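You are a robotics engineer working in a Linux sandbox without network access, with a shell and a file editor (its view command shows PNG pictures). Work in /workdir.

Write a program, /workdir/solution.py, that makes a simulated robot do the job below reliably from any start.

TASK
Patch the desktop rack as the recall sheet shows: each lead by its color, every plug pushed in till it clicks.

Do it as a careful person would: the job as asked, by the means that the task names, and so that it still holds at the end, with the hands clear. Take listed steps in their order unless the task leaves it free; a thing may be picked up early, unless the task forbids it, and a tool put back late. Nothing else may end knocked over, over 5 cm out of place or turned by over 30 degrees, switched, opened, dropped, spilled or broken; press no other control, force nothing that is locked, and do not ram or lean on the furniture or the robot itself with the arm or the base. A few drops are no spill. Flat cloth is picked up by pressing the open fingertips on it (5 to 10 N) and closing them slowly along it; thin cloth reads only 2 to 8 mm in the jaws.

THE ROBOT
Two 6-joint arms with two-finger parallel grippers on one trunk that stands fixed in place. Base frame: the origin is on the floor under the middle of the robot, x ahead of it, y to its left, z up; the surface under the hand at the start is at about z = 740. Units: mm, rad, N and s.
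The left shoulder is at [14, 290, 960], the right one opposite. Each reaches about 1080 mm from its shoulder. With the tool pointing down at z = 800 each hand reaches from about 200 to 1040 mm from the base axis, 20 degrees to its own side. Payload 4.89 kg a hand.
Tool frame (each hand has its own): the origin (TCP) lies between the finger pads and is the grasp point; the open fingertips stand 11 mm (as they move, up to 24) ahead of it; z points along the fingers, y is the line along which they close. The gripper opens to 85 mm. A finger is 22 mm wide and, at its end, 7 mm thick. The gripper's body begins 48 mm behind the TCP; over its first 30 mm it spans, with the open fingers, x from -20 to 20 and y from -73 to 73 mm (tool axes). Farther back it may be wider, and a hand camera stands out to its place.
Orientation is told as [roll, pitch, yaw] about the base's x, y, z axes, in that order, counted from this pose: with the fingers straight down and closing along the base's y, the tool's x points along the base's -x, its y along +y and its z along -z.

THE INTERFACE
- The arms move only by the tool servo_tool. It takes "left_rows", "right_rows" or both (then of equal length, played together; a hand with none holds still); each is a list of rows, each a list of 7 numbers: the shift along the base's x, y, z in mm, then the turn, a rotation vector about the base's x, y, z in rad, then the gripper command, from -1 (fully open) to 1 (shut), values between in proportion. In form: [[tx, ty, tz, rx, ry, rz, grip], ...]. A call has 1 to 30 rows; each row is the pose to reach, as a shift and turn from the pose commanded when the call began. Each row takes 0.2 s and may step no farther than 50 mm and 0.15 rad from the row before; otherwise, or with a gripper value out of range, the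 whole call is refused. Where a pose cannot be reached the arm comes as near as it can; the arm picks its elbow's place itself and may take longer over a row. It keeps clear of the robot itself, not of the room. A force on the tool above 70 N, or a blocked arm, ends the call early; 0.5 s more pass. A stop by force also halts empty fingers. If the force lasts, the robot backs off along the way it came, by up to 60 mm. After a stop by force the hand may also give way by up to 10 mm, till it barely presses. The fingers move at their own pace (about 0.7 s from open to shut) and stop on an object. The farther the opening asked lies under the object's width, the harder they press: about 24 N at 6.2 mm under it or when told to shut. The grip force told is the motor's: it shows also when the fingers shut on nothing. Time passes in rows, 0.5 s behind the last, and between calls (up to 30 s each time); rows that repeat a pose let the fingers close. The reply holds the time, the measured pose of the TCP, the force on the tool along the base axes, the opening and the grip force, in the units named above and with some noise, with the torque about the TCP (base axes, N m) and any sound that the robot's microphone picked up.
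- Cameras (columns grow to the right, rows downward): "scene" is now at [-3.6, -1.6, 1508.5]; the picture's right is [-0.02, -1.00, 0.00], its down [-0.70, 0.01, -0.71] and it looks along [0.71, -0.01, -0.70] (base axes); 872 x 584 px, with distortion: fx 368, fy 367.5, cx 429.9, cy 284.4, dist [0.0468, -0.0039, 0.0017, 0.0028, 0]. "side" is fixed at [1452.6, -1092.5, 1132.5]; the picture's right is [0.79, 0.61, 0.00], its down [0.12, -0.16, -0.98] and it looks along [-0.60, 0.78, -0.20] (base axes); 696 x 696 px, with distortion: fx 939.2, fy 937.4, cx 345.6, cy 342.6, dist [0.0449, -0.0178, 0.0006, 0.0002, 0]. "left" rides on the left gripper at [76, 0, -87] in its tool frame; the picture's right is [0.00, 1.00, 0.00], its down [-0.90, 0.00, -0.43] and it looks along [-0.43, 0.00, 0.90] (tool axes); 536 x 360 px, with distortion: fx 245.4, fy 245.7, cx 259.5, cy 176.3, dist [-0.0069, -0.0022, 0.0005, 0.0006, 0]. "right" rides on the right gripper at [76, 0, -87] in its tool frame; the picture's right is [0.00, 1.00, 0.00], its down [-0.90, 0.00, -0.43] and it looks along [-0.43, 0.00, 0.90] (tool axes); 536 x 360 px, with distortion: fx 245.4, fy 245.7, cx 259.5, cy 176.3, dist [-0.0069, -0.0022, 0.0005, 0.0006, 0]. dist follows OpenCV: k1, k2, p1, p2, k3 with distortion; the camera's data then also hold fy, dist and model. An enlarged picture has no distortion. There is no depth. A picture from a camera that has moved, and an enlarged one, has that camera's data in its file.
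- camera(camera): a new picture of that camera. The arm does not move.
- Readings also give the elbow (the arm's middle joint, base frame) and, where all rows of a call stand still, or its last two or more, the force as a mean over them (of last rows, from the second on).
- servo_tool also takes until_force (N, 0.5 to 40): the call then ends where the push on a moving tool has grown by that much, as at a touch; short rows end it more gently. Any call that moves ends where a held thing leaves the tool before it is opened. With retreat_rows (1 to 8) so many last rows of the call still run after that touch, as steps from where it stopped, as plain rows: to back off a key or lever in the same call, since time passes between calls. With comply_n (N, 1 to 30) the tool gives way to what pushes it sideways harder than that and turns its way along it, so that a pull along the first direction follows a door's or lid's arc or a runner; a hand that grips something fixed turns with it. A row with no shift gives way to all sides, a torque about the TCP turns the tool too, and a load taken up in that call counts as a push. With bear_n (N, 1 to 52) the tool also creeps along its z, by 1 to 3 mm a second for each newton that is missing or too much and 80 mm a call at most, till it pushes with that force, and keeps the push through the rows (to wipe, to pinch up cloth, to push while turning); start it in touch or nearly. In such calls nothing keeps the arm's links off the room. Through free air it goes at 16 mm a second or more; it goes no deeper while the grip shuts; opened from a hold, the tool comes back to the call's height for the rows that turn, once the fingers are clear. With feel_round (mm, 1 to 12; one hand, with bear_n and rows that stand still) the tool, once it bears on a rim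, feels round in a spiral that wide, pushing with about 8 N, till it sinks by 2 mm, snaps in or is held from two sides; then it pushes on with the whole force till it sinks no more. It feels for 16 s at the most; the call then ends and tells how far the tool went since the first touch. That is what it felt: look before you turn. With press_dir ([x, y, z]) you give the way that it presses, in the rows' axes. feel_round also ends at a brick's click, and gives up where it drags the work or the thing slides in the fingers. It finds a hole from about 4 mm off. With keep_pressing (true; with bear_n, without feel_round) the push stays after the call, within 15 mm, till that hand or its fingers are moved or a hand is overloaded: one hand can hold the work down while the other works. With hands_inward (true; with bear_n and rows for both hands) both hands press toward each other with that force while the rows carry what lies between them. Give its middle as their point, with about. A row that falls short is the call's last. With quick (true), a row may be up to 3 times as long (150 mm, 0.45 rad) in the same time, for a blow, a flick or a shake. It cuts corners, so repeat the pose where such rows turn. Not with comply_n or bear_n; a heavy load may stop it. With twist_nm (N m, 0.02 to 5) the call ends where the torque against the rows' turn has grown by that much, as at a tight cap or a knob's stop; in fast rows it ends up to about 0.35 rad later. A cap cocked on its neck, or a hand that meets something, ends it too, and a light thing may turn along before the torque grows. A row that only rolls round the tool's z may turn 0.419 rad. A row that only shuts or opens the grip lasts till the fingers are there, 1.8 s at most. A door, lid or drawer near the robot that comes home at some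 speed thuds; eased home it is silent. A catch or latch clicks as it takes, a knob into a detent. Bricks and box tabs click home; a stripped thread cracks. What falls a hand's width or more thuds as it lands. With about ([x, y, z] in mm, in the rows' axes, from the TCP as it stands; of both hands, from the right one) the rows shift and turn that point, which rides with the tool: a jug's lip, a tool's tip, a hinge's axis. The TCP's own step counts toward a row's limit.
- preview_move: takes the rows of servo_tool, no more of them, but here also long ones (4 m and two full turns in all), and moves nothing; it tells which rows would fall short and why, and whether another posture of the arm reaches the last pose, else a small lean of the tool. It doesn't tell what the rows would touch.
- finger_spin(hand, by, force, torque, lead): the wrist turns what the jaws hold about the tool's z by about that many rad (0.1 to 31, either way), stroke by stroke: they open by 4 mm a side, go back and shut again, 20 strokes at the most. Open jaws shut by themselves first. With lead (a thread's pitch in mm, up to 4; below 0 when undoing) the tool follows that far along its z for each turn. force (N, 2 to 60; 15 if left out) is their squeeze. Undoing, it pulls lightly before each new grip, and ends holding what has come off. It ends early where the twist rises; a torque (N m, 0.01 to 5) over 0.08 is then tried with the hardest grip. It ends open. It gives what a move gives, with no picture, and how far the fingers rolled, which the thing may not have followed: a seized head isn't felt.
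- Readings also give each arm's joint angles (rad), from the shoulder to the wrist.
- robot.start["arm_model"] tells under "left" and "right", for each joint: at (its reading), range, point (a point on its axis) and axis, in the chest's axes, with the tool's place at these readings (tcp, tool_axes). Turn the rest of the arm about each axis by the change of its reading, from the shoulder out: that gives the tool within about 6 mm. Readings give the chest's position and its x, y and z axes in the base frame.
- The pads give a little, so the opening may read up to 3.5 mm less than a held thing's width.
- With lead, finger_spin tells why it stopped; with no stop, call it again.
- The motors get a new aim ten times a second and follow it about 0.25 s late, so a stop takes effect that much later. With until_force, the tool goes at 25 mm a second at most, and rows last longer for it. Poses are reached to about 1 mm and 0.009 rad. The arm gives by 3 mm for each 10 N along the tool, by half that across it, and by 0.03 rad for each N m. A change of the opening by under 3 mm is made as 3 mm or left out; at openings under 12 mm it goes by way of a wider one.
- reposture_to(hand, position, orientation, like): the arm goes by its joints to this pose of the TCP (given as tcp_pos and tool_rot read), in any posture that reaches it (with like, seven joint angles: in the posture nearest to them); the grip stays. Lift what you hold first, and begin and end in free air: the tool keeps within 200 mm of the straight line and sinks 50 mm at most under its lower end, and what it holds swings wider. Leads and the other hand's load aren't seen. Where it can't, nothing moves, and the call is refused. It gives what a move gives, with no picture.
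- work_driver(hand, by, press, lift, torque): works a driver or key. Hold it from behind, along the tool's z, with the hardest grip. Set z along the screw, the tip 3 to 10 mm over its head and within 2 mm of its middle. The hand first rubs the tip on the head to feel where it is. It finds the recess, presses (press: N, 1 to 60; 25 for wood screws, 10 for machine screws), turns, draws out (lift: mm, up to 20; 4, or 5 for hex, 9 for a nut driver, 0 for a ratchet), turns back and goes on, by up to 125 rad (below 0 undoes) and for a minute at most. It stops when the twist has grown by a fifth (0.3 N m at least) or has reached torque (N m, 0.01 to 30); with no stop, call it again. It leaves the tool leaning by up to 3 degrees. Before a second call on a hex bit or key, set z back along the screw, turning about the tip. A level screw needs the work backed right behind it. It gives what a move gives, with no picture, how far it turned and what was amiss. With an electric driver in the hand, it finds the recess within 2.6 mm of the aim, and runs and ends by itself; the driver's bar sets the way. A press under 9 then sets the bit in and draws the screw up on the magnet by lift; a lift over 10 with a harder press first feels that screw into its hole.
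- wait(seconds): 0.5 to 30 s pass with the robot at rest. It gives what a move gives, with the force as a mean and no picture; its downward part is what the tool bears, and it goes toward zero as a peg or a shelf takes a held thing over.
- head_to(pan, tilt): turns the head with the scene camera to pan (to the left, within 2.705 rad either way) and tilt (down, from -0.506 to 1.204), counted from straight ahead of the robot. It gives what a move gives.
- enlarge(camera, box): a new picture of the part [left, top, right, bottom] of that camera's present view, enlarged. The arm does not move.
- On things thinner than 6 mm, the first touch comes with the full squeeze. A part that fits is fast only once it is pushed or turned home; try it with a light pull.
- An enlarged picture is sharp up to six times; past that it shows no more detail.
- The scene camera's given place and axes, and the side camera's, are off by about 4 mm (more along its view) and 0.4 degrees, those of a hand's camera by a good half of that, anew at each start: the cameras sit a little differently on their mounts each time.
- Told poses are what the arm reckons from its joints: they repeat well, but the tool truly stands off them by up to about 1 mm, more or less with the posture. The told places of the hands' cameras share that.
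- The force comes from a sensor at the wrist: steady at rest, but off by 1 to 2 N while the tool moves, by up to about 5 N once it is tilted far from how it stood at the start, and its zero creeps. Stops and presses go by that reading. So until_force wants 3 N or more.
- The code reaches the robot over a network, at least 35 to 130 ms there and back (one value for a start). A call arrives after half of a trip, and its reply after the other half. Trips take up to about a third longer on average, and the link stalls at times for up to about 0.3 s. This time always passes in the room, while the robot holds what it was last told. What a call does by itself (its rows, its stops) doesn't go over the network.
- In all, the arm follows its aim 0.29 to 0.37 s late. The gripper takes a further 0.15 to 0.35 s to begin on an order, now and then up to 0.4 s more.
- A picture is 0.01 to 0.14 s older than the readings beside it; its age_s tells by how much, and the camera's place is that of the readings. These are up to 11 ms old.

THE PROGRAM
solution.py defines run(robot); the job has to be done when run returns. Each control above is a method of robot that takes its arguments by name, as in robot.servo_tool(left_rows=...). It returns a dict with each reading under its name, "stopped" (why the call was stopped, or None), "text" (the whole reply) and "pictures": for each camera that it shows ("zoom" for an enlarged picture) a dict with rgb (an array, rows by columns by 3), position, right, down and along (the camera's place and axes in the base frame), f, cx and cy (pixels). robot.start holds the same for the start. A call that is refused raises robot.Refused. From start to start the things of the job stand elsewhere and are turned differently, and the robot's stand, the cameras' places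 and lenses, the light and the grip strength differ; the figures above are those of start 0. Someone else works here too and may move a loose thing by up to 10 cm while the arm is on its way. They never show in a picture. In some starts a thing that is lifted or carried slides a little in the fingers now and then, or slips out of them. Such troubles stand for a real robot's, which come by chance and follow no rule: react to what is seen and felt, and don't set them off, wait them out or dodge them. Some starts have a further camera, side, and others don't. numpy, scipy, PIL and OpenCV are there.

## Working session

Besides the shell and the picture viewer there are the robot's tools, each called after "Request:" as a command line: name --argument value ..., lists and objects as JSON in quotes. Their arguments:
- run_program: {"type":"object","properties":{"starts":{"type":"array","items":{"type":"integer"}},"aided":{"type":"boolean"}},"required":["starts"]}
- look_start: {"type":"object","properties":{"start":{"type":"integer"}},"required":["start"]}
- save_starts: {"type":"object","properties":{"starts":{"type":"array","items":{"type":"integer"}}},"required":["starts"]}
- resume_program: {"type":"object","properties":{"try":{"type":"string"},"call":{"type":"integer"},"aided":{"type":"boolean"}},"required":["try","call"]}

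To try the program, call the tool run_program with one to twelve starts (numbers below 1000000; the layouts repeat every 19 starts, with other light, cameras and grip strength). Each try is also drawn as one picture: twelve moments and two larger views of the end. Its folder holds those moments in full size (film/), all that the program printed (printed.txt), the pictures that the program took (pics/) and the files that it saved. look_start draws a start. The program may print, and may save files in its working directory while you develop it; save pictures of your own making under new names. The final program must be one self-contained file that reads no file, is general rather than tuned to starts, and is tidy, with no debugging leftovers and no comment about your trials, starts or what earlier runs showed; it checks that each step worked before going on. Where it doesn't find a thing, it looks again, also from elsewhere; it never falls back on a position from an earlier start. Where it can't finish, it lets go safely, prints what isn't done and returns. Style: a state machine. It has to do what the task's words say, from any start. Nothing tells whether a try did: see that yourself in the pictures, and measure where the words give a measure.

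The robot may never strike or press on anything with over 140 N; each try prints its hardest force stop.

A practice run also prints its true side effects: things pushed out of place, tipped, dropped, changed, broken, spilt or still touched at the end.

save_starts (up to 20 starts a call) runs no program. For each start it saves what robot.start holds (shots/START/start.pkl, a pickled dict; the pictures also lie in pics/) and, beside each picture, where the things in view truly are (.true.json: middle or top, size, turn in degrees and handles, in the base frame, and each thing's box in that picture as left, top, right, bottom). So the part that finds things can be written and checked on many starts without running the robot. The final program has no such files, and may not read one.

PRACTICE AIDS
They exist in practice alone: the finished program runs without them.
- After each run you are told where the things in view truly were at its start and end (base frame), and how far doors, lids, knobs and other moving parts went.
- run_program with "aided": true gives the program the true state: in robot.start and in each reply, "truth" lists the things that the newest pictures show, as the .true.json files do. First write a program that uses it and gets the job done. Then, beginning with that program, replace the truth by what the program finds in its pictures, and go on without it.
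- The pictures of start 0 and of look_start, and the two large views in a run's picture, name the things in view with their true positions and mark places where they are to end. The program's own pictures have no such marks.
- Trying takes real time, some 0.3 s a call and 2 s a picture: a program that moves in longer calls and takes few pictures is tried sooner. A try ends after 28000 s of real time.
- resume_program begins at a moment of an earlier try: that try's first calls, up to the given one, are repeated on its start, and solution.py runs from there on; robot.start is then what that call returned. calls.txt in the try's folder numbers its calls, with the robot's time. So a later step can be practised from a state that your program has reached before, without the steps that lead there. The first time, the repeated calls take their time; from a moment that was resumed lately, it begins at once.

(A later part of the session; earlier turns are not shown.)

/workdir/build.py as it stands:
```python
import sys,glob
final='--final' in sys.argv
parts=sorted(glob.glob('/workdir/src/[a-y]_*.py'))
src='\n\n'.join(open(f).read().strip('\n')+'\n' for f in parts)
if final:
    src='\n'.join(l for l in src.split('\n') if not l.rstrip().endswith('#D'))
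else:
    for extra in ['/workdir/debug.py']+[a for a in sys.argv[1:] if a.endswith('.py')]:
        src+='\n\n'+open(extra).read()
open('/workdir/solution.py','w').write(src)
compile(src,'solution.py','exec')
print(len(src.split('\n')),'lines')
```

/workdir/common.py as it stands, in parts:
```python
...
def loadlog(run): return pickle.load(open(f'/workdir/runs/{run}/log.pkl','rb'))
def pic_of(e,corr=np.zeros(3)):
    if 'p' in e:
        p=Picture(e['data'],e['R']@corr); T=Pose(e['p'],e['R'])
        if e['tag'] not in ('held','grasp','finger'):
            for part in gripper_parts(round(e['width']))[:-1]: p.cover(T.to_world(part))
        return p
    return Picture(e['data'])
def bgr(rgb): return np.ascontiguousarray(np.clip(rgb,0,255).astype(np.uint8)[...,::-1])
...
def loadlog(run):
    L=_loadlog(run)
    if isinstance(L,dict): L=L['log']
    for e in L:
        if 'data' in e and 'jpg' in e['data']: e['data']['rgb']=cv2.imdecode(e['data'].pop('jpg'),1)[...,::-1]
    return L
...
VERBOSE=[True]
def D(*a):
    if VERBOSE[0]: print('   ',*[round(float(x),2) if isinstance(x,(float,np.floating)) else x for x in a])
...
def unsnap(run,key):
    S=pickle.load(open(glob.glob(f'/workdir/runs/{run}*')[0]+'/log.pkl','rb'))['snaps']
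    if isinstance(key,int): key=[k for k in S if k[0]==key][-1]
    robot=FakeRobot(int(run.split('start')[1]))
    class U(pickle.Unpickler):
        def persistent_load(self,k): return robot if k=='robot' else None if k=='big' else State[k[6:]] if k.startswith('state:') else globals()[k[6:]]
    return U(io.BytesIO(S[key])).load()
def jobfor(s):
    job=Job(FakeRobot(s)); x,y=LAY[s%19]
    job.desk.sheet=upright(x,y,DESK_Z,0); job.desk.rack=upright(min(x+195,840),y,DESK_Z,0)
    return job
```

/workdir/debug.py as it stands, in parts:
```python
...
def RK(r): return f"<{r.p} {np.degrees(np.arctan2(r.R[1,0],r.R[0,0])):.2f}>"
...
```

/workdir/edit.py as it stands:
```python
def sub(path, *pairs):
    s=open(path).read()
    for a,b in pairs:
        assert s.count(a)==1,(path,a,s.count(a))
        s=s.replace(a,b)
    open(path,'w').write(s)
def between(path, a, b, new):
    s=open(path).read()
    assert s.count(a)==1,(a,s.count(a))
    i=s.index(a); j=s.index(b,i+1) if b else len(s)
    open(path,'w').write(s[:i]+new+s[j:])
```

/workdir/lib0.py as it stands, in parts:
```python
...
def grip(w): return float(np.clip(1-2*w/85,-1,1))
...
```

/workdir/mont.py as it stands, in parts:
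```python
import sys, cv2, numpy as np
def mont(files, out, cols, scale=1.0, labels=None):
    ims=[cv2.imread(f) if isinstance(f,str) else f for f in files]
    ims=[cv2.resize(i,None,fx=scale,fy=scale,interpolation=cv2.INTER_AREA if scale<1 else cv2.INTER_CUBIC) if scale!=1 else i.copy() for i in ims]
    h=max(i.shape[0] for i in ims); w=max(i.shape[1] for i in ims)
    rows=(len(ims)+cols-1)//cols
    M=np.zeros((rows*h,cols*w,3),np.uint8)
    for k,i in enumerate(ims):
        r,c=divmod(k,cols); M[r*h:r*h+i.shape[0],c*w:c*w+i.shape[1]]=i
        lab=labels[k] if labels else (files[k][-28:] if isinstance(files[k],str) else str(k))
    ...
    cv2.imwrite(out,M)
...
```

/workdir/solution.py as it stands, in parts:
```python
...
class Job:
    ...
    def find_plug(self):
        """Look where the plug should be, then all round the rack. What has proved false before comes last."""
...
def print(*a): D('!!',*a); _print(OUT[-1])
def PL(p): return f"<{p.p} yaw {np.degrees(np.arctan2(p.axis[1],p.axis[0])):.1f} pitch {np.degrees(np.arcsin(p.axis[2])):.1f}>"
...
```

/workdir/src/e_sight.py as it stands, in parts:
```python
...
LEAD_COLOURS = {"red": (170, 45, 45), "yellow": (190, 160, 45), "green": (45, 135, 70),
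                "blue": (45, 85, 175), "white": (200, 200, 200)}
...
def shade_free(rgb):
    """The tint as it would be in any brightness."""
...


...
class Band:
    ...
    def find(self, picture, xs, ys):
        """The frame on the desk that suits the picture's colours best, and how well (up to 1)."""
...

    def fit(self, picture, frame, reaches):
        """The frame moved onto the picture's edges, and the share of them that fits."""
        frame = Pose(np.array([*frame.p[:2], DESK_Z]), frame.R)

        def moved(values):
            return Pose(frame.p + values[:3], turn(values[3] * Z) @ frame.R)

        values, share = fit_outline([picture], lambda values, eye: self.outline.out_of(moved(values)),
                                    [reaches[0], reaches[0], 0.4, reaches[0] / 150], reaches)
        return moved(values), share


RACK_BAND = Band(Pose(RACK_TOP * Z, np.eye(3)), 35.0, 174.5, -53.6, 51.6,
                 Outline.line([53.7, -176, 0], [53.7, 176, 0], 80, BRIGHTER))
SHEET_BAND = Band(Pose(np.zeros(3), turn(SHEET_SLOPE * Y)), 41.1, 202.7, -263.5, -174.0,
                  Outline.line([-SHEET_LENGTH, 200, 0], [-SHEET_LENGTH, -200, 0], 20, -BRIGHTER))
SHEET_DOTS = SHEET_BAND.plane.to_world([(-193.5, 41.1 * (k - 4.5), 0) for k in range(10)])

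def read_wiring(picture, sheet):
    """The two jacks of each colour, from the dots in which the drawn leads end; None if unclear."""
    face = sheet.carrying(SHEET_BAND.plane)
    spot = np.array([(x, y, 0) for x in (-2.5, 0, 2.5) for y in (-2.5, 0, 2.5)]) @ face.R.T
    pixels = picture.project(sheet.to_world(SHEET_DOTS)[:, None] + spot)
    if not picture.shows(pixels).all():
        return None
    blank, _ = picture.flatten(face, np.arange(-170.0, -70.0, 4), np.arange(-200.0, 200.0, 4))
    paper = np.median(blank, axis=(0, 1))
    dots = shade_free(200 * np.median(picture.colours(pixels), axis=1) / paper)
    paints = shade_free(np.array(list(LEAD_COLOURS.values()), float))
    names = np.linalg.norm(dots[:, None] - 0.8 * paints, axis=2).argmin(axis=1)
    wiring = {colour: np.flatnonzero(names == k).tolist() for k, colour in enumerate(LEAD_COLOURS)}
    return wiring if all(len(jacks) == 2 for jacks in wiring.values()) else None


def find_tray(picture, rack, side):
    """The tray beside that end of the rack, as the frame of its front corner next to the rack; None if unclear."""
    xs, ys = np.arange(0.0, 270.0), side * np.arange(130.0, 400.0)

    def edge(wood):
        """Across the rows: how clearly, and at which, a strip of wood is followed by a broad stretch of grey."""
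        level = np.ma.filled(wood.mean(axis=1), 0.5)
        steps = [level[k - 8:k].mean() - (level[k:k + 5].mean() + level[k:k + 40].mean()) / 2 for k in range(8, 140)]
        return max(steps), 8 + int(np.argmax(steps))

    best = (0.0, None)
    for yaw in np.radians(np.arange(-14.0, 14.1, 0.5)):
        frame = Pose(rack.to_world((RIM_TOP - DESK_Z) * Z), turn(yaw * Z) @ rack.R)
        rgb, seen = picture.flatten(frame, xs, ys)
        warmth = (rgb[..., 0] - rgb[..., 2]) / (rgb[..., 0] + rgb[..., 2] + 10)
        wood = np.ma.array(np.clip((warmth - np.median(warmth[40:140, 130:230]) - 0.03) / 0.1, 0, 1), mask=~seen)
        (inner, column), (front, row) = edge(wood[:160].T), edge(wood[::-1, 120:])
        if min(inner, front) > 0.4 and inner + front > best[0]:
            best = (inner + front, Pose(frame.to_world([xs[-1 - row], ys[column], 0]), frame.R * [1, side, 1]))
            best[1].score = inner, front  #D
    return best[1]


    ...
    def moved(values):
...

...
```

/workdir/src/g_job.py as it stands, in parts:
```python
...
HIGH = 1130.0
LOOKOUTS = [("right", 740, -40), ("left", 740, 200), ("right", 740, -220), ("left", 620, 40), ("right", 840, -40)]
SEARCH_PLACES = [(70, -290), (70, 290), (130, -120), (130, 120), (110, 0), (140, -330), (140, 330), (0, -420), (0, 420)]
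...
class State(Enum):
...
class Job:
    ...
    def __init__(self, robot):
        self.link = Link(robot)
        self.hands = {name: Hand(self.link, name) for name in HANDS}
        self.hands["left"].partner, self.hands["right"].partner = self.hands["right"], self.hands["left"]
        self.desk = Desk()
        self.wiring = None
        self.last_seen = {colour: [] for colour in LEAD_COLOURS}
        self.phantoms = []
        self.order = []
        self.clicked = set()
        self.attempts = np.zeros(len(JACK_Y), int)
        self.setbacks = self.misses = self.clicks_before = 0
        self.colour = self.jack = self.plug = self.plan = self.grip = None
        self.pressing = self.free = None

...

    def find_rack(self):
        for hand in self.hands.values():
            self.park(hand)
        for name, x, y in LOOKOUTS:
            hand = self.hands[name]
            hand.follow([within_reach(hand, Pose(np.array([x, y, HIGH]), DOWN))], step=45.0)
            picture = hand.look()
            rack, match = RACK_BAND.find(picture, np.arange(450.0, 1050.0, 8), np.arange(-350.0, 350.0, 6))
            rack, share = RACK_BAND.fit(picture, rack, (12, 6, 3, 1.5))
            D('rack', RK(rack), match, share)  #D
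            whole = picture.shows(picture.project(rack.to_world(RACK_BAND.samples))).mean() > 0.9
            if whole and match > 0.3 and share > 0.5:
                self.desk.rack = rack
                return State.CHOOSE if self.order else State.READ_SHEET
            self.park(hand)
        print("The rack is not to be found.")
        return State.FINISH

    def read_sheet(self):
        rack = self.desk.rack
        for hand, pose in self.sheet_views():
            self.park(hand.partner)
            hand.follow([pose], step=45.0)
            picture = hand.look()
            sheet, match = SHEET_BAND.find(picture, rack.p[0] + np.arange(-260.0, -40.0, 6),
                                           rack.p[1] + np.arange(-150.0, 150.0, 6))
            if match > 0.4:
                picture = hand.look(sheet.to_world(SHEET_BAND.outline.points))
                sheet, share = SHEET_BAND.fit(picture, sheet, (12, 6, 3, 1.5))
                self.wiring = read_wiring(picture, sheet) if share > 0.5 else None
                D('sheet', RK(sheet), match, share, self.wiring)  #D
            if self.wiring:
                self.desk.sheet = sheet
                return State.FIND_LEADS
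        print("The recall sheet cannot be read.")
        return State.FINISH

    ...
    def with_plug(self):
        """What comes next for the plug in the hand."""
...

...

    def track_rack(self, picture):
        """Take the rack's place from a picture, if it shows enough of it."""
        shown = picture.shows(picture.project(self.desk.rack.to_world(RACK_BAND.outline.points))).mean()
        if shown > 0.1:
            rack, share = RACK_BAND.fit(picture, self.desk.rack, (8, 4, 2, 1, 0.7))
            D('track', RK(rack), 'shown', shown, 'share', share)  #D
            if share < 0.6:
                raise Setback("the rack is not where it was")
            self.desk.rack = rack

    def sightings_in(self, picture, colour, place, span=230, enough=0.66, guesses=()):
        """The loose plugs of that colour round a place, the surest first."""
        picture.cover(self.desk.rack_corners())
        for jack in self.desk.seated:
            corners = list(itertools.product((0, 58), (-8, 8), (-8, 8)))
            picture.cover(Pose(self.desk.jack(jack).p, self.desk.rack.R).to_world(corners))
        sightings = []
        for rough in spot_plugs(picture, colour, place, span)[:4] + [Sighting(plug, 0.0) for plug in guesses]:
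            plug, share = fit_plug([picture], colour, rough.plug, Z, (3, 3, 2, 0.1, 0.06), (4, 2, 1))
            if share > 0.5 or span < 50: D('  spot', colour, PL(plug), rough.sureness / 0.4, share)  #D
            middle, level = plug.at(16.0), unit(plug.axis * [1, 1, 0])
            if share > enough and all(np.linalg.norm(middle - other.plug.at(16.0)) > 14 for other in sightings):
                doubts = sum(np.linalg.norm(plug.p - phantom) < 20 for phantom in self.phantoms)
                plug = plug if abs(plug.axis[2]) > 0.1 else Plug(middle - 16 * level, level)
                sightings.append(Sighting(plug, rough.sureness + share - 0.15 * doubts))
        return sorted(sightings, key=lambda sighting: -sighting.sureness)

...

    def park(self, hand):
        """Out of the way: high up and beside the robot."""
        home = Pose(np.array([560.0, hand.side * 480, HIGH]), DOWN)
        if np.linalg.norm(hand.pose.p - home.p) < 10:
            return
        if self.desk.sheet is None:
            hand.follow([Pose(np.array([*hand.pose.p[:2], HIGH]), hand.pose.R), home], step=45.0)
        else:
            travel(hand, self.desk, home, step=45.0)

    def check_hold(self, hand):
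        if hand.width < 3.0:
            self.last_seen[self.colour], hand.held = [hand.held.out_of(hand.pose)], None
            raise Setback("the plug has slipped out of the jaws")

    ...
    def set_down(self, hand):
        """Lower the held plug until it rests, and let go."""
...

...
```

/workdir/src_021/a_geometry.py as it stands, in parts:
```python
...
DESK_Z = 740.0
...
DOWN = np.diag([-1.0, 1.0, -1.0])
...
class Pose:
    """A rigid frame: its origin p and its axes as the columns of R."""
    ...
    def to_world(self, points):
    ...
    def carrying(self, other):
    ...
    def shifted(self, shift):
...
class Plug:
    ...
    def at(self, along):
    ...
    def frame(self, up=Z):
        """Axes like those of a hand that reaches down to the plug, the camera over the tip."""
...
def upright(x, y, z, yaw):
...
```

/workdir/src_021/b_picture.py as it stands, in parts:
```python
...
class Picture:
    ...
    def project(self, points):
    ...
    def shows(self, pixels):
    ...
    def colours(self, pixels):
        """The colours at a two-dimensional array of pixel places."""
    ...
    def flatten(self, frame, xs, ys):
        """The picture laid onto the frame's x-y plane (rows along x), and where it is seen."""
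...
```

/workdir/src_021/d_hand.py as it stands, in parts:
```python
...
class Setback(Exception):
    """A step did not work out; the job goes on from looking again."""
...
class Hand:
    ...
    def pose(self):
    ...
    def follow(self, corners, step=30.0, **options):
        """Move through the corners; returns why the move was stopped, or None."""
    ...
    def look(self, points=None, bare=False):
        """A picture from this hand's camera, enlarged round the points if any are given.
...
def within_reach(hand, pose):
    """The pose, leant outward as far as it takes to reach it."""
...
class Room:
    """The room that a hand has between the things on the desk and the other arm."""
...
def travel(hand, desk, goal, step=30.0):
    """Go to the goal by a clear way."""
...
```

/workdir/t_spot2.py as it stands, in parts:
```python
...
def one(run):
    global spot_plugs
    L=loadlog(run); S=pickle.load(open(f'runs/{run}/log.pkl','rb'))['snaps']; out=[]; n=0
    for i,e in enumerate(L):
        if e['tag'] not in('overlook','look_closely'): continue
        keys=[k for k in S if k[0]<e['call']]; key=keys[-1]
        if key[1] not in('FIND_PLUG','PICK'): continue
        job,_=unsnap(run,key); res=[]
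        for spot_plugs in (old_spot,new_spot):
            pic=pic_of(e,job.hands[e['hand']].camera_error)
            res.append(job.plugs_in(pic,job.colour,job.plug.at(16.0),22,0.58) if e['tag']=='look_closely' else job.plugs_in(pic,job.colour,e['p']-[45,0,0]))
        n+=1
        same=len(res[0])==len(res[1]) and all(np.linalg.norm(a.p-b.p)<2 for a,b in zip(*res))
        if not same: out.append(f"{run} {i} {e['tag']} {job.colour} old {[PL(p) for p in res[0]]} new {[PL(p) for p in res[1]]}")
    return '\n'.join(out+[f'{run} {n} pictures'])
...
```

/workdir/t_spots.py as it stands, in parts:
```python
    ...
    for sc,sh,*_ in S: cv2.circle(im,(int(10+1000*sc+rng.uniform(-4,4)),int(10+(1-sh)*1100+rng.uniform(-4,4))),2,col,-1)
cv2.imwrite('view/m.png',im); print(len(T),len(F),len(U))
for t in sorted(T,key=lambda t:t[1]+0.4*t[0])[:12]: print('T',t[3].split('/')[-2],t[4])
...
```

```bash
cd /workdir && cat > t_sure.py <<'E'
from common import *
run='022_start561347'; L=loadlog(run)
job,_=unsnap(run,(119,'FIND_PLUG')); hand=job.hands['left']
job.overlook=lambda place:(hand,pic_of(L[19],hand.camera_error))
print(job.find_plug(),PL(job.plug),[PL(p) for p in job.last_seen['white']])
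E
python3 t_sure.py; cat > lint.py <<'E'
import ast,sys,re,collections
src=open('/workdir/solution.py').read(); tree=ast.parse(src)
for i,l in enumerate(src.split('\n'),1):
    if len(l)>120: print('long',i,len(l))
    if l!=l.rstrip(): print('trailing',i)
words=collections.Counter(re.findall(r'[A-Za-z_]\w*',src))
defs=set()
for n in ast.walk(tree):
    if isinstance(n,(ast.FunctionDef,ast.ClassDef)): defs.add(n.name)
    if isinstance(n,ast.Name) and isinstance(n.ctx,ast.Store): defs.add(n.id)
    if isinstance(n,ast.Attribute) and isinstance(n.ctx,ast.Store): defs.add(n.attr)
    if isinstance(n,ast.alias): defs.add(n.asname or n.name)
print('once',[d for d in defs if words[d]==1 and d.upper() not in words])
for f in ast.walk(tree):
    if isinstance(f,ast.FunctionDef):
        st={n.id for n in ast.walk(f) if isinstance(n,ast.Name) and isinstance(n.ctx,ast.Store)}|{a.arg for a in f.args.args}
        ld={n.id for n in ast.walk(f) if isinstance(n,ast.Name) and isinstance(n.ctx,ast.Load)}
        if st-ld-{'_','self'}: print('unused',f.name,st-ld-{'_','self'})
import builtins
known=defs|set(dir(builtins))|{a.arg for f in ast.walk(tree) if isinstance(f,(ast.FunctionDef,ast.Lambda)) for a in f.args.args+([f.args.kwarg] if f.args.kwarg else [])}|{h.name for h in ast.walk(tree) if isinstance(h,ast.ExceptHandler)}
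print('undefined',{n.id for n in ast.walk(tree) if isinstance(n,ast.Name)}-known)
E
python3 build.py --final && python3 lint.py
```

```text
      spot white <[853.4 302.7 747.5] yaw -22.7 pitch -1.0> 0.83 0.9
      spot white <[1045.3  173.7  751.9] yaw 92.6 pitch -3.6> 0.35 0.76
      spot white <[1043.4  194.2  750.5] yaw 78.9 pitch -4.4> 0.28 0.59
    plan <[853.4 302.7 747.2] yaw -22.7 pitch -0.0> ('left', '<d 25.4 y 0.00 depth 4.9 tilt 5.0 yaw 0.0>', 0, 0.3) 0.33
State.PICK <[853.4 302.7 747.2] yaw -22.7 pitch -0.0> ['<[853.4 302.7 747.2] yaw -22.7 pitch -0.0>']
1779 lines
once []
undefined set()
```

```bash
cd /workdir && python3 - <<'E'
from edit import *
between('src/g_job.py','    def track_rack(','    def sightings_in(','''    def track_rack(self, picture):
        """Take the rack's place from a picture, if it shows enough of it. It may have been moved."""
        rack = self.desk.rack
        if RACK_BAND.shown(picture, rack) > 0.1:
            rack, share = RACK_BAND.fit(picture, rack, (8, 4, 2, 1, 0.7))
            D('track', RK(rack), 'shown', RACK_BAND.shown(picture, rack), 'share', share)  #D
            if share < 0.6:
                rack, _ = RACK_BAND.find(picture, *(middle + np.arange(-120.0, 121.0, 5) for middle in rack.p[:2]))
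                rack, share = RACK_BAND.fit(picture, rack, (12, 6, 3, 1.5, 0.7))
                D('moved', RK(rack), 'shown', RACK_BAND.shown(picture, rack), 'share', share)  #D
                if share < 0.7 or RACK_BAND.shown(picture, rack) < 0.1:
                    raise Setback("the rack is not where it was")
            self.desk.rack = rack

''')
sub('src/e_sight.py',('''    def fit(self, picture, frame, reaches):
''','''    def shown(self, picture, frame):
        """The share of the edges that the picture has in view."""
        return picture.shows(picture.project(frame.to_world(self.outline.points))).mean()

    def fit(self, picture, frame, reaches):
'''))
E
cat > t_moved.py <<'E'
from common import *
from multiprocessing import Pool
VERBOSE[0]=False
def one(run):
    L=loadlog(run); t=open(f'runs/{run}/debug.txt').read(); out=[]; rng=np.random.default_rng(len(t))
    cal={h:np.array(v.split(),float) for h,v in re.findall(r'calibrate (\w+) \[(.*?)\]',t)}
    job=jobfor(0)
    for i,x,y,yaw in re.findall(r'p(\d+)\] track <\[ *(\S+) +(\S+) +\S+ *\] (\S+)>',t)[::2]:
        e=L[int(i)]; pic=pic_of(e,cal[e['hand']]); true=upright(float(x),float(y),DESK_Z,np.radians(float(yaw)))
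        a=rng.uniform(0,6.3); r=rng.uniform(10,100)
        job.desk.rack=upright(true.p[0]+r*np.cos(a),true.p[1]+r*np.sin(a),DESK_Z,np.radians(float(yaw)+rng.uniform(-8,8)))
        shown=RACK_BAND.shown(pic,job.desk.rack); t0=time.time()
        try:
            job.track_rack(pic); err=np.linalg.norm((job.desk.rack.p-true.p)[:2]); res='blind' if shown<=0.1 else 'ok' if err<3 else 'WRONG'
        except Setback: res='lost'; err=0
        out.append((e['tag'],res)); 
        if res=='WRONG': print(run,i,e['tag'],round(err,1),round(r),round(shown,2),RK(job.desk.rack),RK(true))
    return out
if __name__=='__main__':
    import collections
    print(sorted(collections.Counter(sum(Pool(2).map(one,[r.split('/')[-1] for r in glob.glob('runs/022_*')]),[])).items()))
E
time python3 t_moved.py
```

```text
022_start54382 45 overlook 14.6 21 0.26 <[826.1 100.2 740.4] -0.06> <[840.7 100.4 740. ] -0.07>
022_start320889 31 overlook 32.8 11 0.15 <[872.1  51.2 740.1] -0.25> <[839.3  50.9 740. ] -0.19>
022_start320889 35 overlook 14.6 18 0.15 <[854.   51.4 740. ] 0.25> <[839.4  51.  740. ] -0.16>
022_start320889 39 overlook 15.9 39 0.21 <[824.4  47.8 740.6] -0.37> <[840.3  48.2 740. ] -0.32>
022_start201815 39 overlook 15.7 12 0.17 <[755.5  50.3 740. ] 0.65> <[739.8  50.  740. ] 0.28>
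022_start239484 35 overlook 32.0 17 0.18 <[871.4   0.7 740. ] -0.95> <[839.4   0.8 740. ] -0.42>
[(('overlook', 'WRONG'), 6), (('overlook', 'blind'), 21), (('overlook', 'lost'), 94), (('overlook', 'ok'), 35)]
real	1m18.651s
user	2m19.794s
sys	0m1.651s
```

```bash
cd /workdir && sed -i "s/,t)\[::2\]:/,t):\n        if L[int(i)]['tag']!='aim': continue/" t_moved.py && time python3 t_moved.py
```

```text
022_start425724 33 aim 23.4 30 0.15 <[839.   26.3 740. ] -0.42> <[839.3  49.7 740. ] -0.41>
022_start54382 26 aim 7.0 10 0.31 <[840.4 107.9 740. ] -0.01> <[840.5 100.9 740. ] -0.03>
022_start362586 29 aim 79.2 79 0.3 <[ 740.  -128.4  740.6] -0.20> <[740.3 -49.2 740. ] -0.20>
[(('aim', 'WRONG'), 3), (('aim', 'blind'), 25), (('aim', 'lost'), 68), (('aim', 'ok'), 24)]
real	1m10.313s
user	2m8.935s
sys	0m1.727s
```

```bash
cd /workdir && python3 - <<'E'
from edit import *
between('src/g_job.py','    def track_rack(','    def sightings_in(','''    def track_rack(self, picture):
        """Take the rack's place from a picture, if it shows enough of it."""
        shown = picture.shows(picture.project(self.desk.rack.to_world(RACK_BAND.outline.points))).mean()
        if shown > 0.1:
            rack, share = RACK_BAND.fit(picture, self.desk.rack, (8, 4, 2, 1, 0.7))
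            D('track', RK(rack), 'shown', shown, 'share', share)  #D
            self.rack_lost = share < 0.6
            if self.rack_lost:
                raise Setback("the rack is not where it was")
            self.desk.rack = rack

''')
between('src/e_sight.py','    def shown(','    def fit(self, picture, frame, reaches)','')
between('src/g_job.py','    def find_rack(','    def read_sheet(','''    def find_rack(self):
        """Look for the rack from high up with the hands that hold nothing."""
        empty = [hand for hand in self.hands.values() if hand.held is None]
        for hand in empty:
            self.park(hand)
        for hand, (x, aside) in ((hand, place) for place in LOOKOUTS for hand in reversed(empty)):
            lookout = within_reach(hand, Pose(np.array([x, hand.side * aside, HIGH]), DOWN))
            if hand.partner.held is not None and Room(hand, self.desk).at(lookout) < 20:
                continue
            self.go_high(hand, lookout)
            picture = hand.look()
            self.park(hand)
            rack, match = RACK_BAND.find(picture, np.arange(450.0, 1050.0, 8), np.arange(-350.0, 350.0, 6))
            rack, share = RACK_BAND.fit(picture, rack, (12, 6, 3, 1.5))
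            D('rack', RK(rack), match, share)  #D
            whole = picture.shows(picture.project(rack.to_world(RACK_BAND.samples))).mean() > 0.9
            if whole and match > 0.3 and share > 0.5:
                self.desk.rack, self.rack_lost = rack, False
                if len(empty) < 2:
                    return self.with_plug()
                return State.CHOOSE if self.order else State.READ_SHEET
        if len(empty) < 2:
            self.set_down(self.grip.hand)
            return State.FIND_RACK
        print("The rack is not to be found.")
        return State.FINISH

''')
E
grep -h "\] rack <" runs/02[12]*/debug.txt | awk '{print $3, $(NF-1), $NF}' | sort | uniq -c | sort -k3 -n | head -12; grep -h "\] sheet <" runs/02[12]*/debug.txt | sed 's/{.*//' | awk '{print $3, $(NF-1), $NF}' | sort -k2 -n | head -5; grep -c "tray None" runs/02[12]*/debug.txt | grep -v ":0"
```

```text
      1 p0] 0.48 0.88
      1 p0] 0.49 0.79
      1 p0] 0.53 0.63
      1 p0] 0.55 0.86
      1 p0] 0.58 0.83
      1 p26] 0.6 0.92
      1 p21] 0.61 0.92
      1 p29] 0.61 0.93
      1 p31] 0.61 0.92
      1 p38] 0.61 0.95
      1 p35] 0.62 0.91
      1 p0] 0.63 0.69
p2] 0.6 None
p2] 0.64 0.82
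p2] 0.66 0.81
p4] 0.66 None
p2] 0.67 0.83
```

```bash
cd /workdir && python3 - <<'E'
from edit import *
between('src/g_job.py','    def find_rack(','    def read_sheet(','''    def find_rack(self):
        """Look for the rack from high up with the hands that hold nothing."""
        empty = [hand for hand in self.hands.values() if hand.held is None]
        for hand in empty:
            self.park(hand)
        for (x, aside), hand in itertools.product(LOOKOUTS, reversed(empty)):
            lookout = within_reach(hand, Pose(np.array([x, hand.side * aside, HIGH]), DOWN))
            if len(empty) < 2 and Room(hand, self.desk).at(lookout) < 20:
                continue
            self.go_high(hand, lookout)
            rack = rack_in(hand.look())
            if rack is None or len(empty) < 2:
                self.park(hand)
            if rack is not None:
                self.desk.rack, self.rack_lost = rack, False
                return self.with_plug() if len(empty) < 2 else State.CHOOSE if self.order else State.READ_SHEET
        if len(empty) < 2:
            self.set_down(self.grip.hand)
            return State.FIND_RACK
        print("The rack is not to be found.")
        return State.FINISH

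''')
between('src/g_job.py','    def park(','    def check_hold(','''    def park(self, hand):
        """Out of the way: high up and beside the robot."""
        self.go_high(hand, Pose(np.array([560.0, hand.side * 480, HIGH]), DOWN))

    def go_high(self, hand, goal):
        """Go to a pose high above the desk. As long as the things on it are not known, rise first."""
        if np.linalg.norm(hand.pose.p - goal.p) < 10:
            return
        if self.desk.sheet is None:
            hand.follow([Pose(np.array([*hand.pose.p[:2], HIGH]), hand.pose.R), goal], step=45.0)
        else:
            travel(hand, self.desk, goal, step=45.0)

''')
sub('src/g_job.py',
('''LOOKOUTS = [("right", 740, -40), ("left", 740, 200), ("right", 740, -220), ("left", 620, 40), ("right", 840, -40)]''',
 '''LOOKOUTS = [(740, 40), (740, 210), (620, 40), (840, 40), (700, 330)]'''),
('''        self.wiring = None
''','''        self.rack_lost = False
        self.wiring = None
'''),
('''                self.park(hand.partner)
                return self.with_plug()
''','''                self.park(hand.partner)
                return State.FIND_RACK if self.rack_lost else self.with_plug()
'''))
sub('src/e_sight.py',('''def read_wiring(''','''def rack_in(picture):
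    """The rack, if the picture shows the whole of it; else None."""
    rack, match = RACK_BAND.find(picture, np.arange(450.0, 1050.0, 8), np.arange(-350.0, 350.0, 6))
    rack, share = RACK_BAND.fit(picture, rack, (12, 6, 3, 1.5))
    D('rack', RK(rack), match, share)  #D
    whole = picture.shows(picture.project(rack.to_world(RACK_BAND.samples))).mean() > 0.9
    return rack if whole and match > 0.3 and share > 0.5 else None


def read_wiring('''))
E
grep "\] sheet <" runs/0[12][012789]*/debug.txt | sed 's/{.*//; s/runs.//; s/.debug.txt//' | awk '$NF=="None" || $NF<0.85 || $(NF-1)<0.66'
```

```text
012_start0:[7 t11 p2] sheet <[627.  -51.2 740.2] -0.22> 0.45 0.83 
012_start12:[7 t11 p2] sheet <[773.  -51.3 741.4] -0.28> 0.79 0.7 
017_start23:[8 t16 p2] sheet <[774.3  99.1 739.3] -0.20> 0.86 0.84 
018_start20:[7 t10 p2] sheet <[ 722.9 -107.   739.7] -0.42> 0.58 0.98 
018_start24:[8 t16 p2] sheet <[624.5  46.5 736.7] -0.25> 0.75 0.7 
018_start26:[7 t10 p2] sheet <[674.7 -52.6 741.4] -0.48> 0.42 0.74 
018_start27:[7 t11 p2] sheet <[775.4  -3.4 737.5] -0.16> 0.63 0.78 
018_start28:[7 t10 p2] sheet <[672. -51. 740.] -0.27> 0.65 0.85 
018_start29:[8 t16 p2] sheet <[772.8  47.6 738.6] -0.47> 0.81 0.74 
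018_start41:[7 t11 p2] sheet <[677.2 -53.4 740.9] -0.64> 0.63 0.78 
019_start38:[7 t10 p2] sheet <[625.5 -49.1 740.5] -0.47> 0.88 0.8 
019_start42:[8 t16 p2] sheet <[776.8  96.3 737.7] -0.49> 0.8 0.73 
019_start43:[8 t16 p2] sheet <[625.1  52.8 739.6] 0.01> 0.9 0.8 
019_start45:[7 t10 p2] sheet <[673.2 -50.4 741.2] -0.61> 0.42 0.79 
019_start46:[7 t10 p2] sheet <[775.6  -2.5 739.9] -0.33> 0.75 0.77 
019_start48:[8 t17 p2] sheet <[773.2  45.7 737.7] -0.22> 0.72 0.79 
019_start50:[7 t11 p2] sheet <[772.4 -51.  739.4] -0.24> 0.7 0.72 None
019_start50:[11 t19 p4] sheet <[777.4 -50.9 737.9] -0.18> 0.7 0.7 None
019_start50:[15 t27 p6] sheet <[773.  -49.2 737.8] -0.03> 0.8 0.78 
019_start55:[8 t16 p2] sheet <[775.7  46.3 740.8] -0.24> 0.88 0.81 
020_start64:[7 t10 p2] sheet <[672.5 -52.1 740.2] -0.24> 0.41 0.97 
020_start65:[7 t10 p2] sheet <[776.9  -0.9 738.1] -0.28> 0.72 0.8 
020_start67:[8 t16 p2] sheet <[773.2  47.7 742.4] -0.71> 0.81 0.76 
020_start72:[8 t17 p2] sheet <[722.9   1.7 738.7] -0.35> 0.81 0.78 
020_start73:[8 t16 p2] sheet <[676.1  50.2 740.8] -0.55> 0.73 0.81 
020_start74:[8 t15 p2] sheet <[774.3  50.5 739. ] -0.02> 0.62 0.79 
020_start75:[8 t18 p2] sheet <[773.4  97.9 739.9] -0.14> 0.66 0.8 
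021_start1901:[7 t13 p2] sheet <[ 723.6 -108.5  740.3] -0.43> 0.66 0.81 
021_start1902:[8 t17 p2] sheet <[619.9  48.  739.5] -0.54> 0.75 0.6 None
021_start1902:[12 t25 p4] sheet <[621.7  46.4 740.2] -0.26> 0.71 0.84 
021_start1903:[7 t16 p2] sheet <[676.4 -53.4 740.2] -0.23> 0.71 0.68 
021_start1905:[8 t18 p2] sheet <[624.5  50.1 737.9] -0.19> 0.87 0.76 
021_start1912:[7 t14 p2] sheet <[773.8 -51.6 739.8] -0.17> 0.8 0.81 
021_start1916:[8 t19 p2] sheet <[676.6  49.  741.2] -0.25> 0.64 0.82 
022_start197880:[7 t15 p2] sheet <[625.9 -48.3 739.5] 0.42> 0.87 0.74 
022_start201815:[8 t18 p2] sheet <[673.1  48.5 739.7] -0.38> 0.55 0.72 None
022_start201815:[11 t21 p4] sheet <[674.   49.2 737. ] -0.25> 0.59 0.66 None
022_start201815:[15 t30 p6] sheet <[674.2  47.8 738.7] -0.03> 0.8 0.82 
022_start320889:[8 t20 p2] sheet <[773.2  49.3 742.3] -0.60> 0.71 0.66 
022_start362586:[7 t12 p2] sheet <[673.  -52.2 740.7] -0.41> 0.67 0.83 
022_start371374:[7 t15 p2] sheet <[622.6 -52.8 741. ] -0.30> 0.95 0.82 
022_start425724:[8 t20 p2] sheet <[772.7  46.3 740.5] -0.37> 0.76 0.82 
022_start715039:[7 t11 p2] sheet <[775.8 -51.9 742.5] -0.50> 0.83 0.67 
```

```bash
cd /workdir && cat > t_sheet.py <<'E'
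from common import *
ims=[]
for run,i in (('019_start50',2),('019_start50',4),('021_start1902',2),('022_start201815',2),('022_start201815',4),('018_start26',2),('020_start64',2),('022_start320889',2)):
    L=loadlog(run); pic=pic_of(L[i]); t=open(f'runs/{run}/debug.txt').read()
    x,y,z,yaw=map(float,re.search(rf'p{i}\] sheet <\[ *(\S+) +(\S+) +(\S+) *\] (\S+)>',t).groups())
    sheet=upright(x,y,z,np.radians(yaw)); face=sheet.carrying(SHEET_BAND.plane)
    rgb,seen=pic.flatten(face,np.arange(-290,-120,0.75),np.arange(-220,220,0.75)); im=bgr(rgb)
    for k in range(10): cv2.circle(im,(int((41.1*(k-4.5)+220)/0.75),int((290-193.5)/0.75)),4,(255,0,255),1)
    cv2.putText(im,f'{run} {i}',(2,12),0,0.45,(0,0,255)); ims.append(im)
cv2.imwrite('view/m.png',np.vstack([np.hstack(ims[k:k+2]) for k in range(0,8,2)]))
E
python3 t_sheet.py
```

```text
(no output)
```

View /workdir/view/m.png

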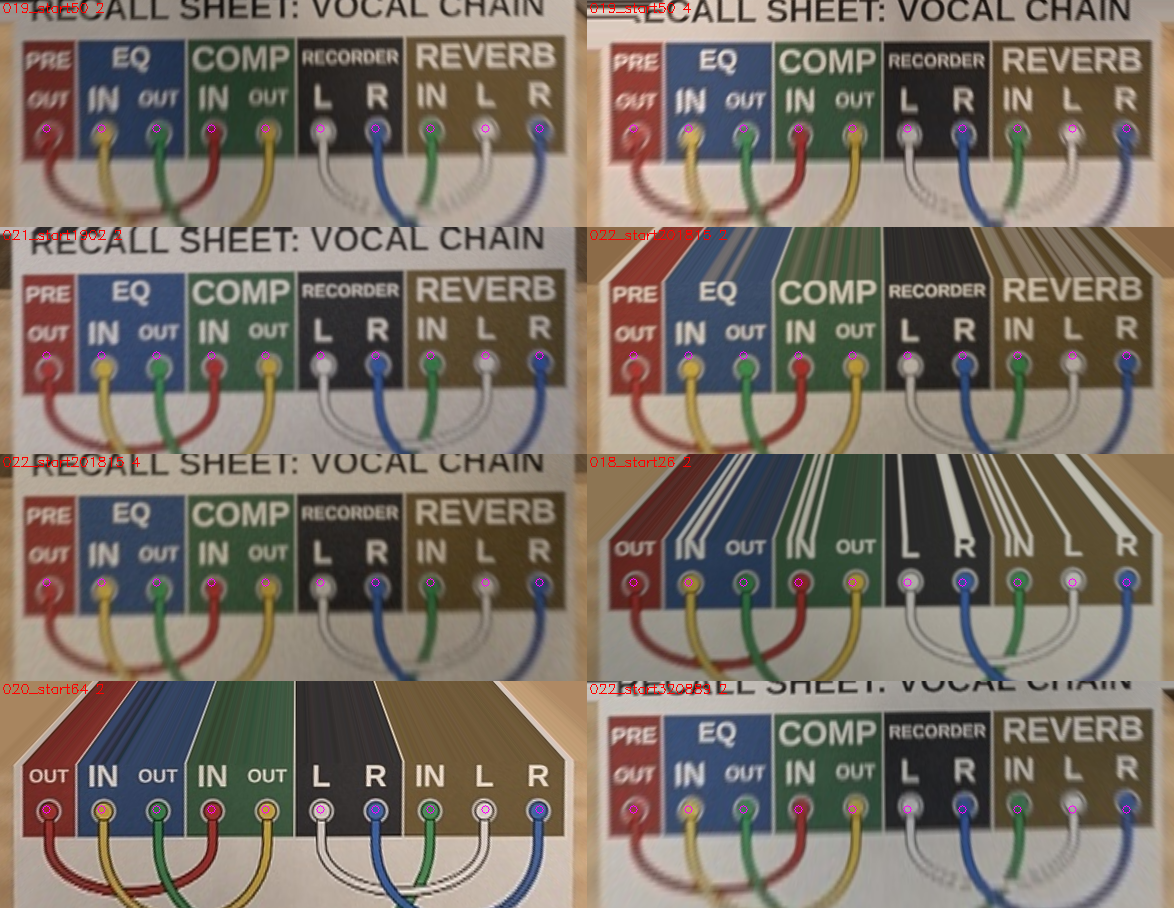

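```bash
cd /workdir && python3 - <<'E'
from edit import *
between('src/e_sight.py','def read_wiring(','def find_tray(','''def read_wiring(picture, sheet):
    """The two jacks of each colour, from the dots in which the drawn leads end; None if unclear.

    The row of dots is read where, near its expected place, its colours are purest."""
    face = sheet.carrying(SHEET_BAND.plane)
    spot = np.array([(x, y, 0) for x in (-2.5, 0, 2.5) for y in (-2.5, 0, 2.5)])
    blank, _ = picture.flatten(face, np.arange(-170.0, -70.0, 4), np.arange(-200.0, 200.0, 4))
    paper = np.median(blank, axis=(0, 1))
    paints = shade_free(np.array(list(LEAD_COLOURS.values()), float))
    best, least = None, 0.2
    for down, aside in itertools.product(np.arange(-12.0, 19.0, 2), (-4, -2, 0, 2, 4)):
        pixels = picture.project(sheet.to_world(SHEET_DOTS)[:, None] + (spot + [down, aside, 0]) @ face.R.T)
        dots = shade_free(200 * np.median(picture.colours(pixels), axis=1) / paper)
        misses = np.linalg.norm(dots[:, None] - 0.8 * paints, axis=2)
        names, miss = misses.argmin(axis=1), misses.min(axis=1).max()
        if picture.shows(pixels).all() and miss < least and np.all(np.bincount(names, minlength=len(paints)) == 2):
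            best, least = {colour: np.flatnonzero(names == k).tolist() for k, colour in enumerate(LEAD_COLOURS)}, miss
    D('purity', least)  #D
    return best


''')
sub('src/g_job.py',('if match > 0.4:','if match > 0.25:'))
E
cat > t_sheet2.py <<'E'
from common import *
VERBOSE[0]=False
want={'red': [0, 3], 'yellow': [1, 4], 'green': [2, 7], 'blue': [6, 9], 'white': [5, 8]}
last=[0]
def D(*a): last[0]=a[1]
res=[]
for run in sorted(r.split('/')[-1] for a in ('017','018','019','02') for r in glob.glob(f'runs/{a}*')):
    t=open(f'runs/{run}/debug.txt').read(); L=pickle.load(open(f'runs/{run}/log.pkl','rb'))['log']
    for i,x,y,z,yaw in re.findall(r'p(\d+)\] sheet <\[ *(\S+) +(\S+) +(\S+) *\] (\S+)>',t):
        e=L[int(i)]; e['data']['rgb']=cv2.imdecode(e['data']['jpg'],1)[...,::-1]; pic=pic_of(e)
        sheet=upright(float(x),float(y),float(z),np.radians(float(yaw)))
        w=read_wiring(pic,sheet); p=last[0]
        wrong=[read_wiring(pic,sheet.shifted(d)) for d in (41*Y,-41*Y,20*Y,-20*X,20*X,-30*X)]
        res.append((round(float(p),3),w==want,run,i,[v for v in wrong if v and v!=want]))
print(len(res),sum(r[1] for r in res)); print(*sorted(res)[-6:],sep='\n'); print(sorted(res)[len(res)//2]); print([r for r in res if r[4]])
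E
python3 t_sheet2.py
```

```text
65 65
(0.0, True, '022_start425724', '2', [])
(0.0, True, '022_start54382', '2', [])
(0.0, True, '022_start561347', '2', [])
(0.0, True, '022_start565244', '2', [])
(0.0, True, '022_start715039', '2', [])
(0.0, True, '022_start884221', '2', [])
(0.0, True, '020_start67', '2', [])
[]
```

```bash
cd /workdir && sed -i 's/^res=\[\]/import common; common.D=D; res=[]/' t_sheet2.py && python3 t_sheet2.py
```

```text
65 65
(0.135, True, '019_start46', '2', [])
(0.135, True, '019_start50', '2', [])
(0.135, True, '020_start74', '2', [])
(0.14, True, '019_start50', '6', [])
(0.151, True, '020_start65', '2', [])
(0.152, True, '019_start50', '4', [])
(0.075, True, '018_start32', '2', [])
[]
```

```bash
cd /workdir && sed -i 's/best, least = None, 0.2$/best, least = None, 0.25/' src/e_sight.py && python3 t_sheet2.py | sed -n '1p;$p'; for r in 021_start1912 022_start715039; do n=$(grep -n "== REGRIP" runs/$r/debug.txt | cut -d: -f1); sed -n "$((n-12)),$((n+12))p" runs/$r/debug.txt | cut -c1-170; echo; done
```

```text
65 65
[]
[136 t367 p21] track <[841.4 -50.3 740.5] 0.18> shown 0.35 share 0.92
[137 t367 p22] held <d 31.1 y -0.29 depth 3.6 tilt 13.1 yaw 0.0> was <d 32.3 y 0.00 depth 5.6 tilt 12.9 yaw 0.0> 0.95
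[137 t367 p22] insertion roll -33.0 1.99
[137 t367 p22] == STEADY white 5
[139 t375 p22] press [ 29.  -92.5 105.1] at [0.1 0.2 0. ] [-7.1 -3.  28.8] 1.21
[139 t375 p22] == INSERT white 5
[143 t383 p22] probe depth 9.12 F [ 0.6 -0.1 -0.1] at [-0.2 -0.9]
[143 t383 p22] == ADVANCE white 5
[145 t386 p22] advance False from [ 0.5  0.1 -0.4] depth 16.74 F [ 3.2 -0.4 -0.1] at [-0.1 -1.1]
[145 t386 p22] == PUSH white 5
[146 t388 p22] push depth 29.51 F [19.9 -3.1 -0.6] at [ 0.7 -1.3] click 0 room 0 w 12.7
[152 t398 p22] == CHOOSE white 5
[152 t398 p22] == REGRIP white 5
[153 t398 p23] gap 5 -0.25
[153 t398 p23] regrip right <d 47.6 y 0.00 depth 6.5 tilt 14.0 yaw 0.0> 27.0 1.98
[162 t426 p23] closed 7.7 25.8
[162 t426 p23] == STEADY white 5
[165 t436 p23] press [ 29.  127.5 105.1] at [-0.4  0.5  0.4] [-6.8  2.4 31. ] 1.27
[165 t436 p23] == PUSH white 5
[166 t438 p23]   reply: heard: snap
[166 t438 p23] push depth 31.65 F [17.7  1.4  0.1] at [-0.  -0.1] click 1 room 13 w 7.7
[172 t450 p23] == CHOOSE white 5
[172 t450 p23] == FIND_PLUG yellow 1
[175 t456 p24] track <[840.2 -49.8 740.1] 0.15> shown 0.29 share 0.99
[175 t456 p24]   spot yellow <[ 843.1 -353.8  751.6] yaw 0.0 pitch -0.6> 0.75 0.88

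[139 t369 p21] track <[840.3 -49.2 740.3] -0.19> shown 0.36 share 0.87
[140 t369 p22] held <d 30.0 y 0.15 depth 3.3 tilt 13.4 yaw -0.2> was <d 31.5 y 0.00 depth 6.2 tilt 13.0 yaw 0.0> 0.93
[140 t369 p22] insertion roll -33.0 1.87
[140 t369 p22] == STEADY white 5
[142 t377 p22] press [ 29.  -92.5 105.1] at [-0.2  0.2  0.4] [-7.4 -2.  30.5] 1.23
[142 t377 p22] == INSERT white 5
[148 t388 p22] probe depth 8.54 F [ 0.4 -0.7 -0.1] at [ 0.  -0.6]
[148 t388 p22] == ADVANCE white 5
[150 t392 p22] advance False from [ 0.5 -0.8  0.1] depth 16.68 F [3.3 1.2 0.5] at [-0.2 -0.4]
[150 t392 p22] == PUSH white 5
[151 t394 p22] push depth 27.97 F [25.3 -4.5 -0.7] at [ 0.3 -1. ] click 0 room 0 w 12.9
[157 t406 p22] == CHOOSE white 5
[157 t406 p22] == REGRIP white 5
[158 t406 p23] gap 5 0.75
[158 t406 p23] regrip left <d 48.2 y 0.00 depth 6.5 tilt 20.0 yaw 0.0> -18.0 2.11
[164 t417 p23] closed 7.6 39.4
[164 t417 p23] == STEADY white 5
[166 t425 p23] press [  29.  -122.5  105.1] at [0.3 0.7 0.4] [-6.6 -1.5 30. ] 1.42
[166 t425 p23] == PUSH white 5
[167 t427 p23]   reply: heard: snap
[167 t427 p23] push depth 31.24 F [20.5 -2.4  0.4] at [ 0.3 -0.3] click 1 room 11 w 7.6
[173 t438 p23] == CHOOSE white 5
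[173 t438 p23] == FIND_PLUG yellow 1
[176 t449 p24] track <[840.4 -49.6 740.4] -0.04> shown 0.27 share 0.96
[176 t449 p24]   spot yellow <[ 842.9 -393.6  751.9] yaw -0.0 pitch -0.4> 0.72 0.87
```

```bash
cd /workdir && ls && wc -l src/*.py
```

```text
build.py
common.py
dbg.sh
debug.py
dev.py
edit.py
exp_data.py
exp_ho.py
fresh.py
keep_018_debug.py
lib0.py
lint.py
mkresume.py
mont.py
pics
runs
see.py
see2.py
shots
showlog.py
solution.py
src
src_018
src_019
src_021
start0
stats.py
t_cal.py
t_cal2.py
t_cal3.py
t_finger.py
t_handover.py
t_moved.py
t_plan.py
t_plan2.py
t_plug.py
t_press.py
t_rack.py
t_rest.py
t_sag.py
t_sag2.py
t_sheet.py
t_sheet2.py
t_spot.py
t_spot2.py
t_spot3.py
t_spots.py
t_sure.py
t_tilt.py
t_tray.py
t_tray2.py
t_tray3.py
t_v.py
t_way.py
view
x_exp.py
x_fault.py
x_off.py
x_resume.py
x_test.py
  268 src/a_geometry.py
   61 src/b_picture.py
   80 src/c_fit.py
  248 src/d_hand.py
  283 src/e_sight.py
  245 src/f_plan.py
  631 src/g_job.py
 1816 total
```

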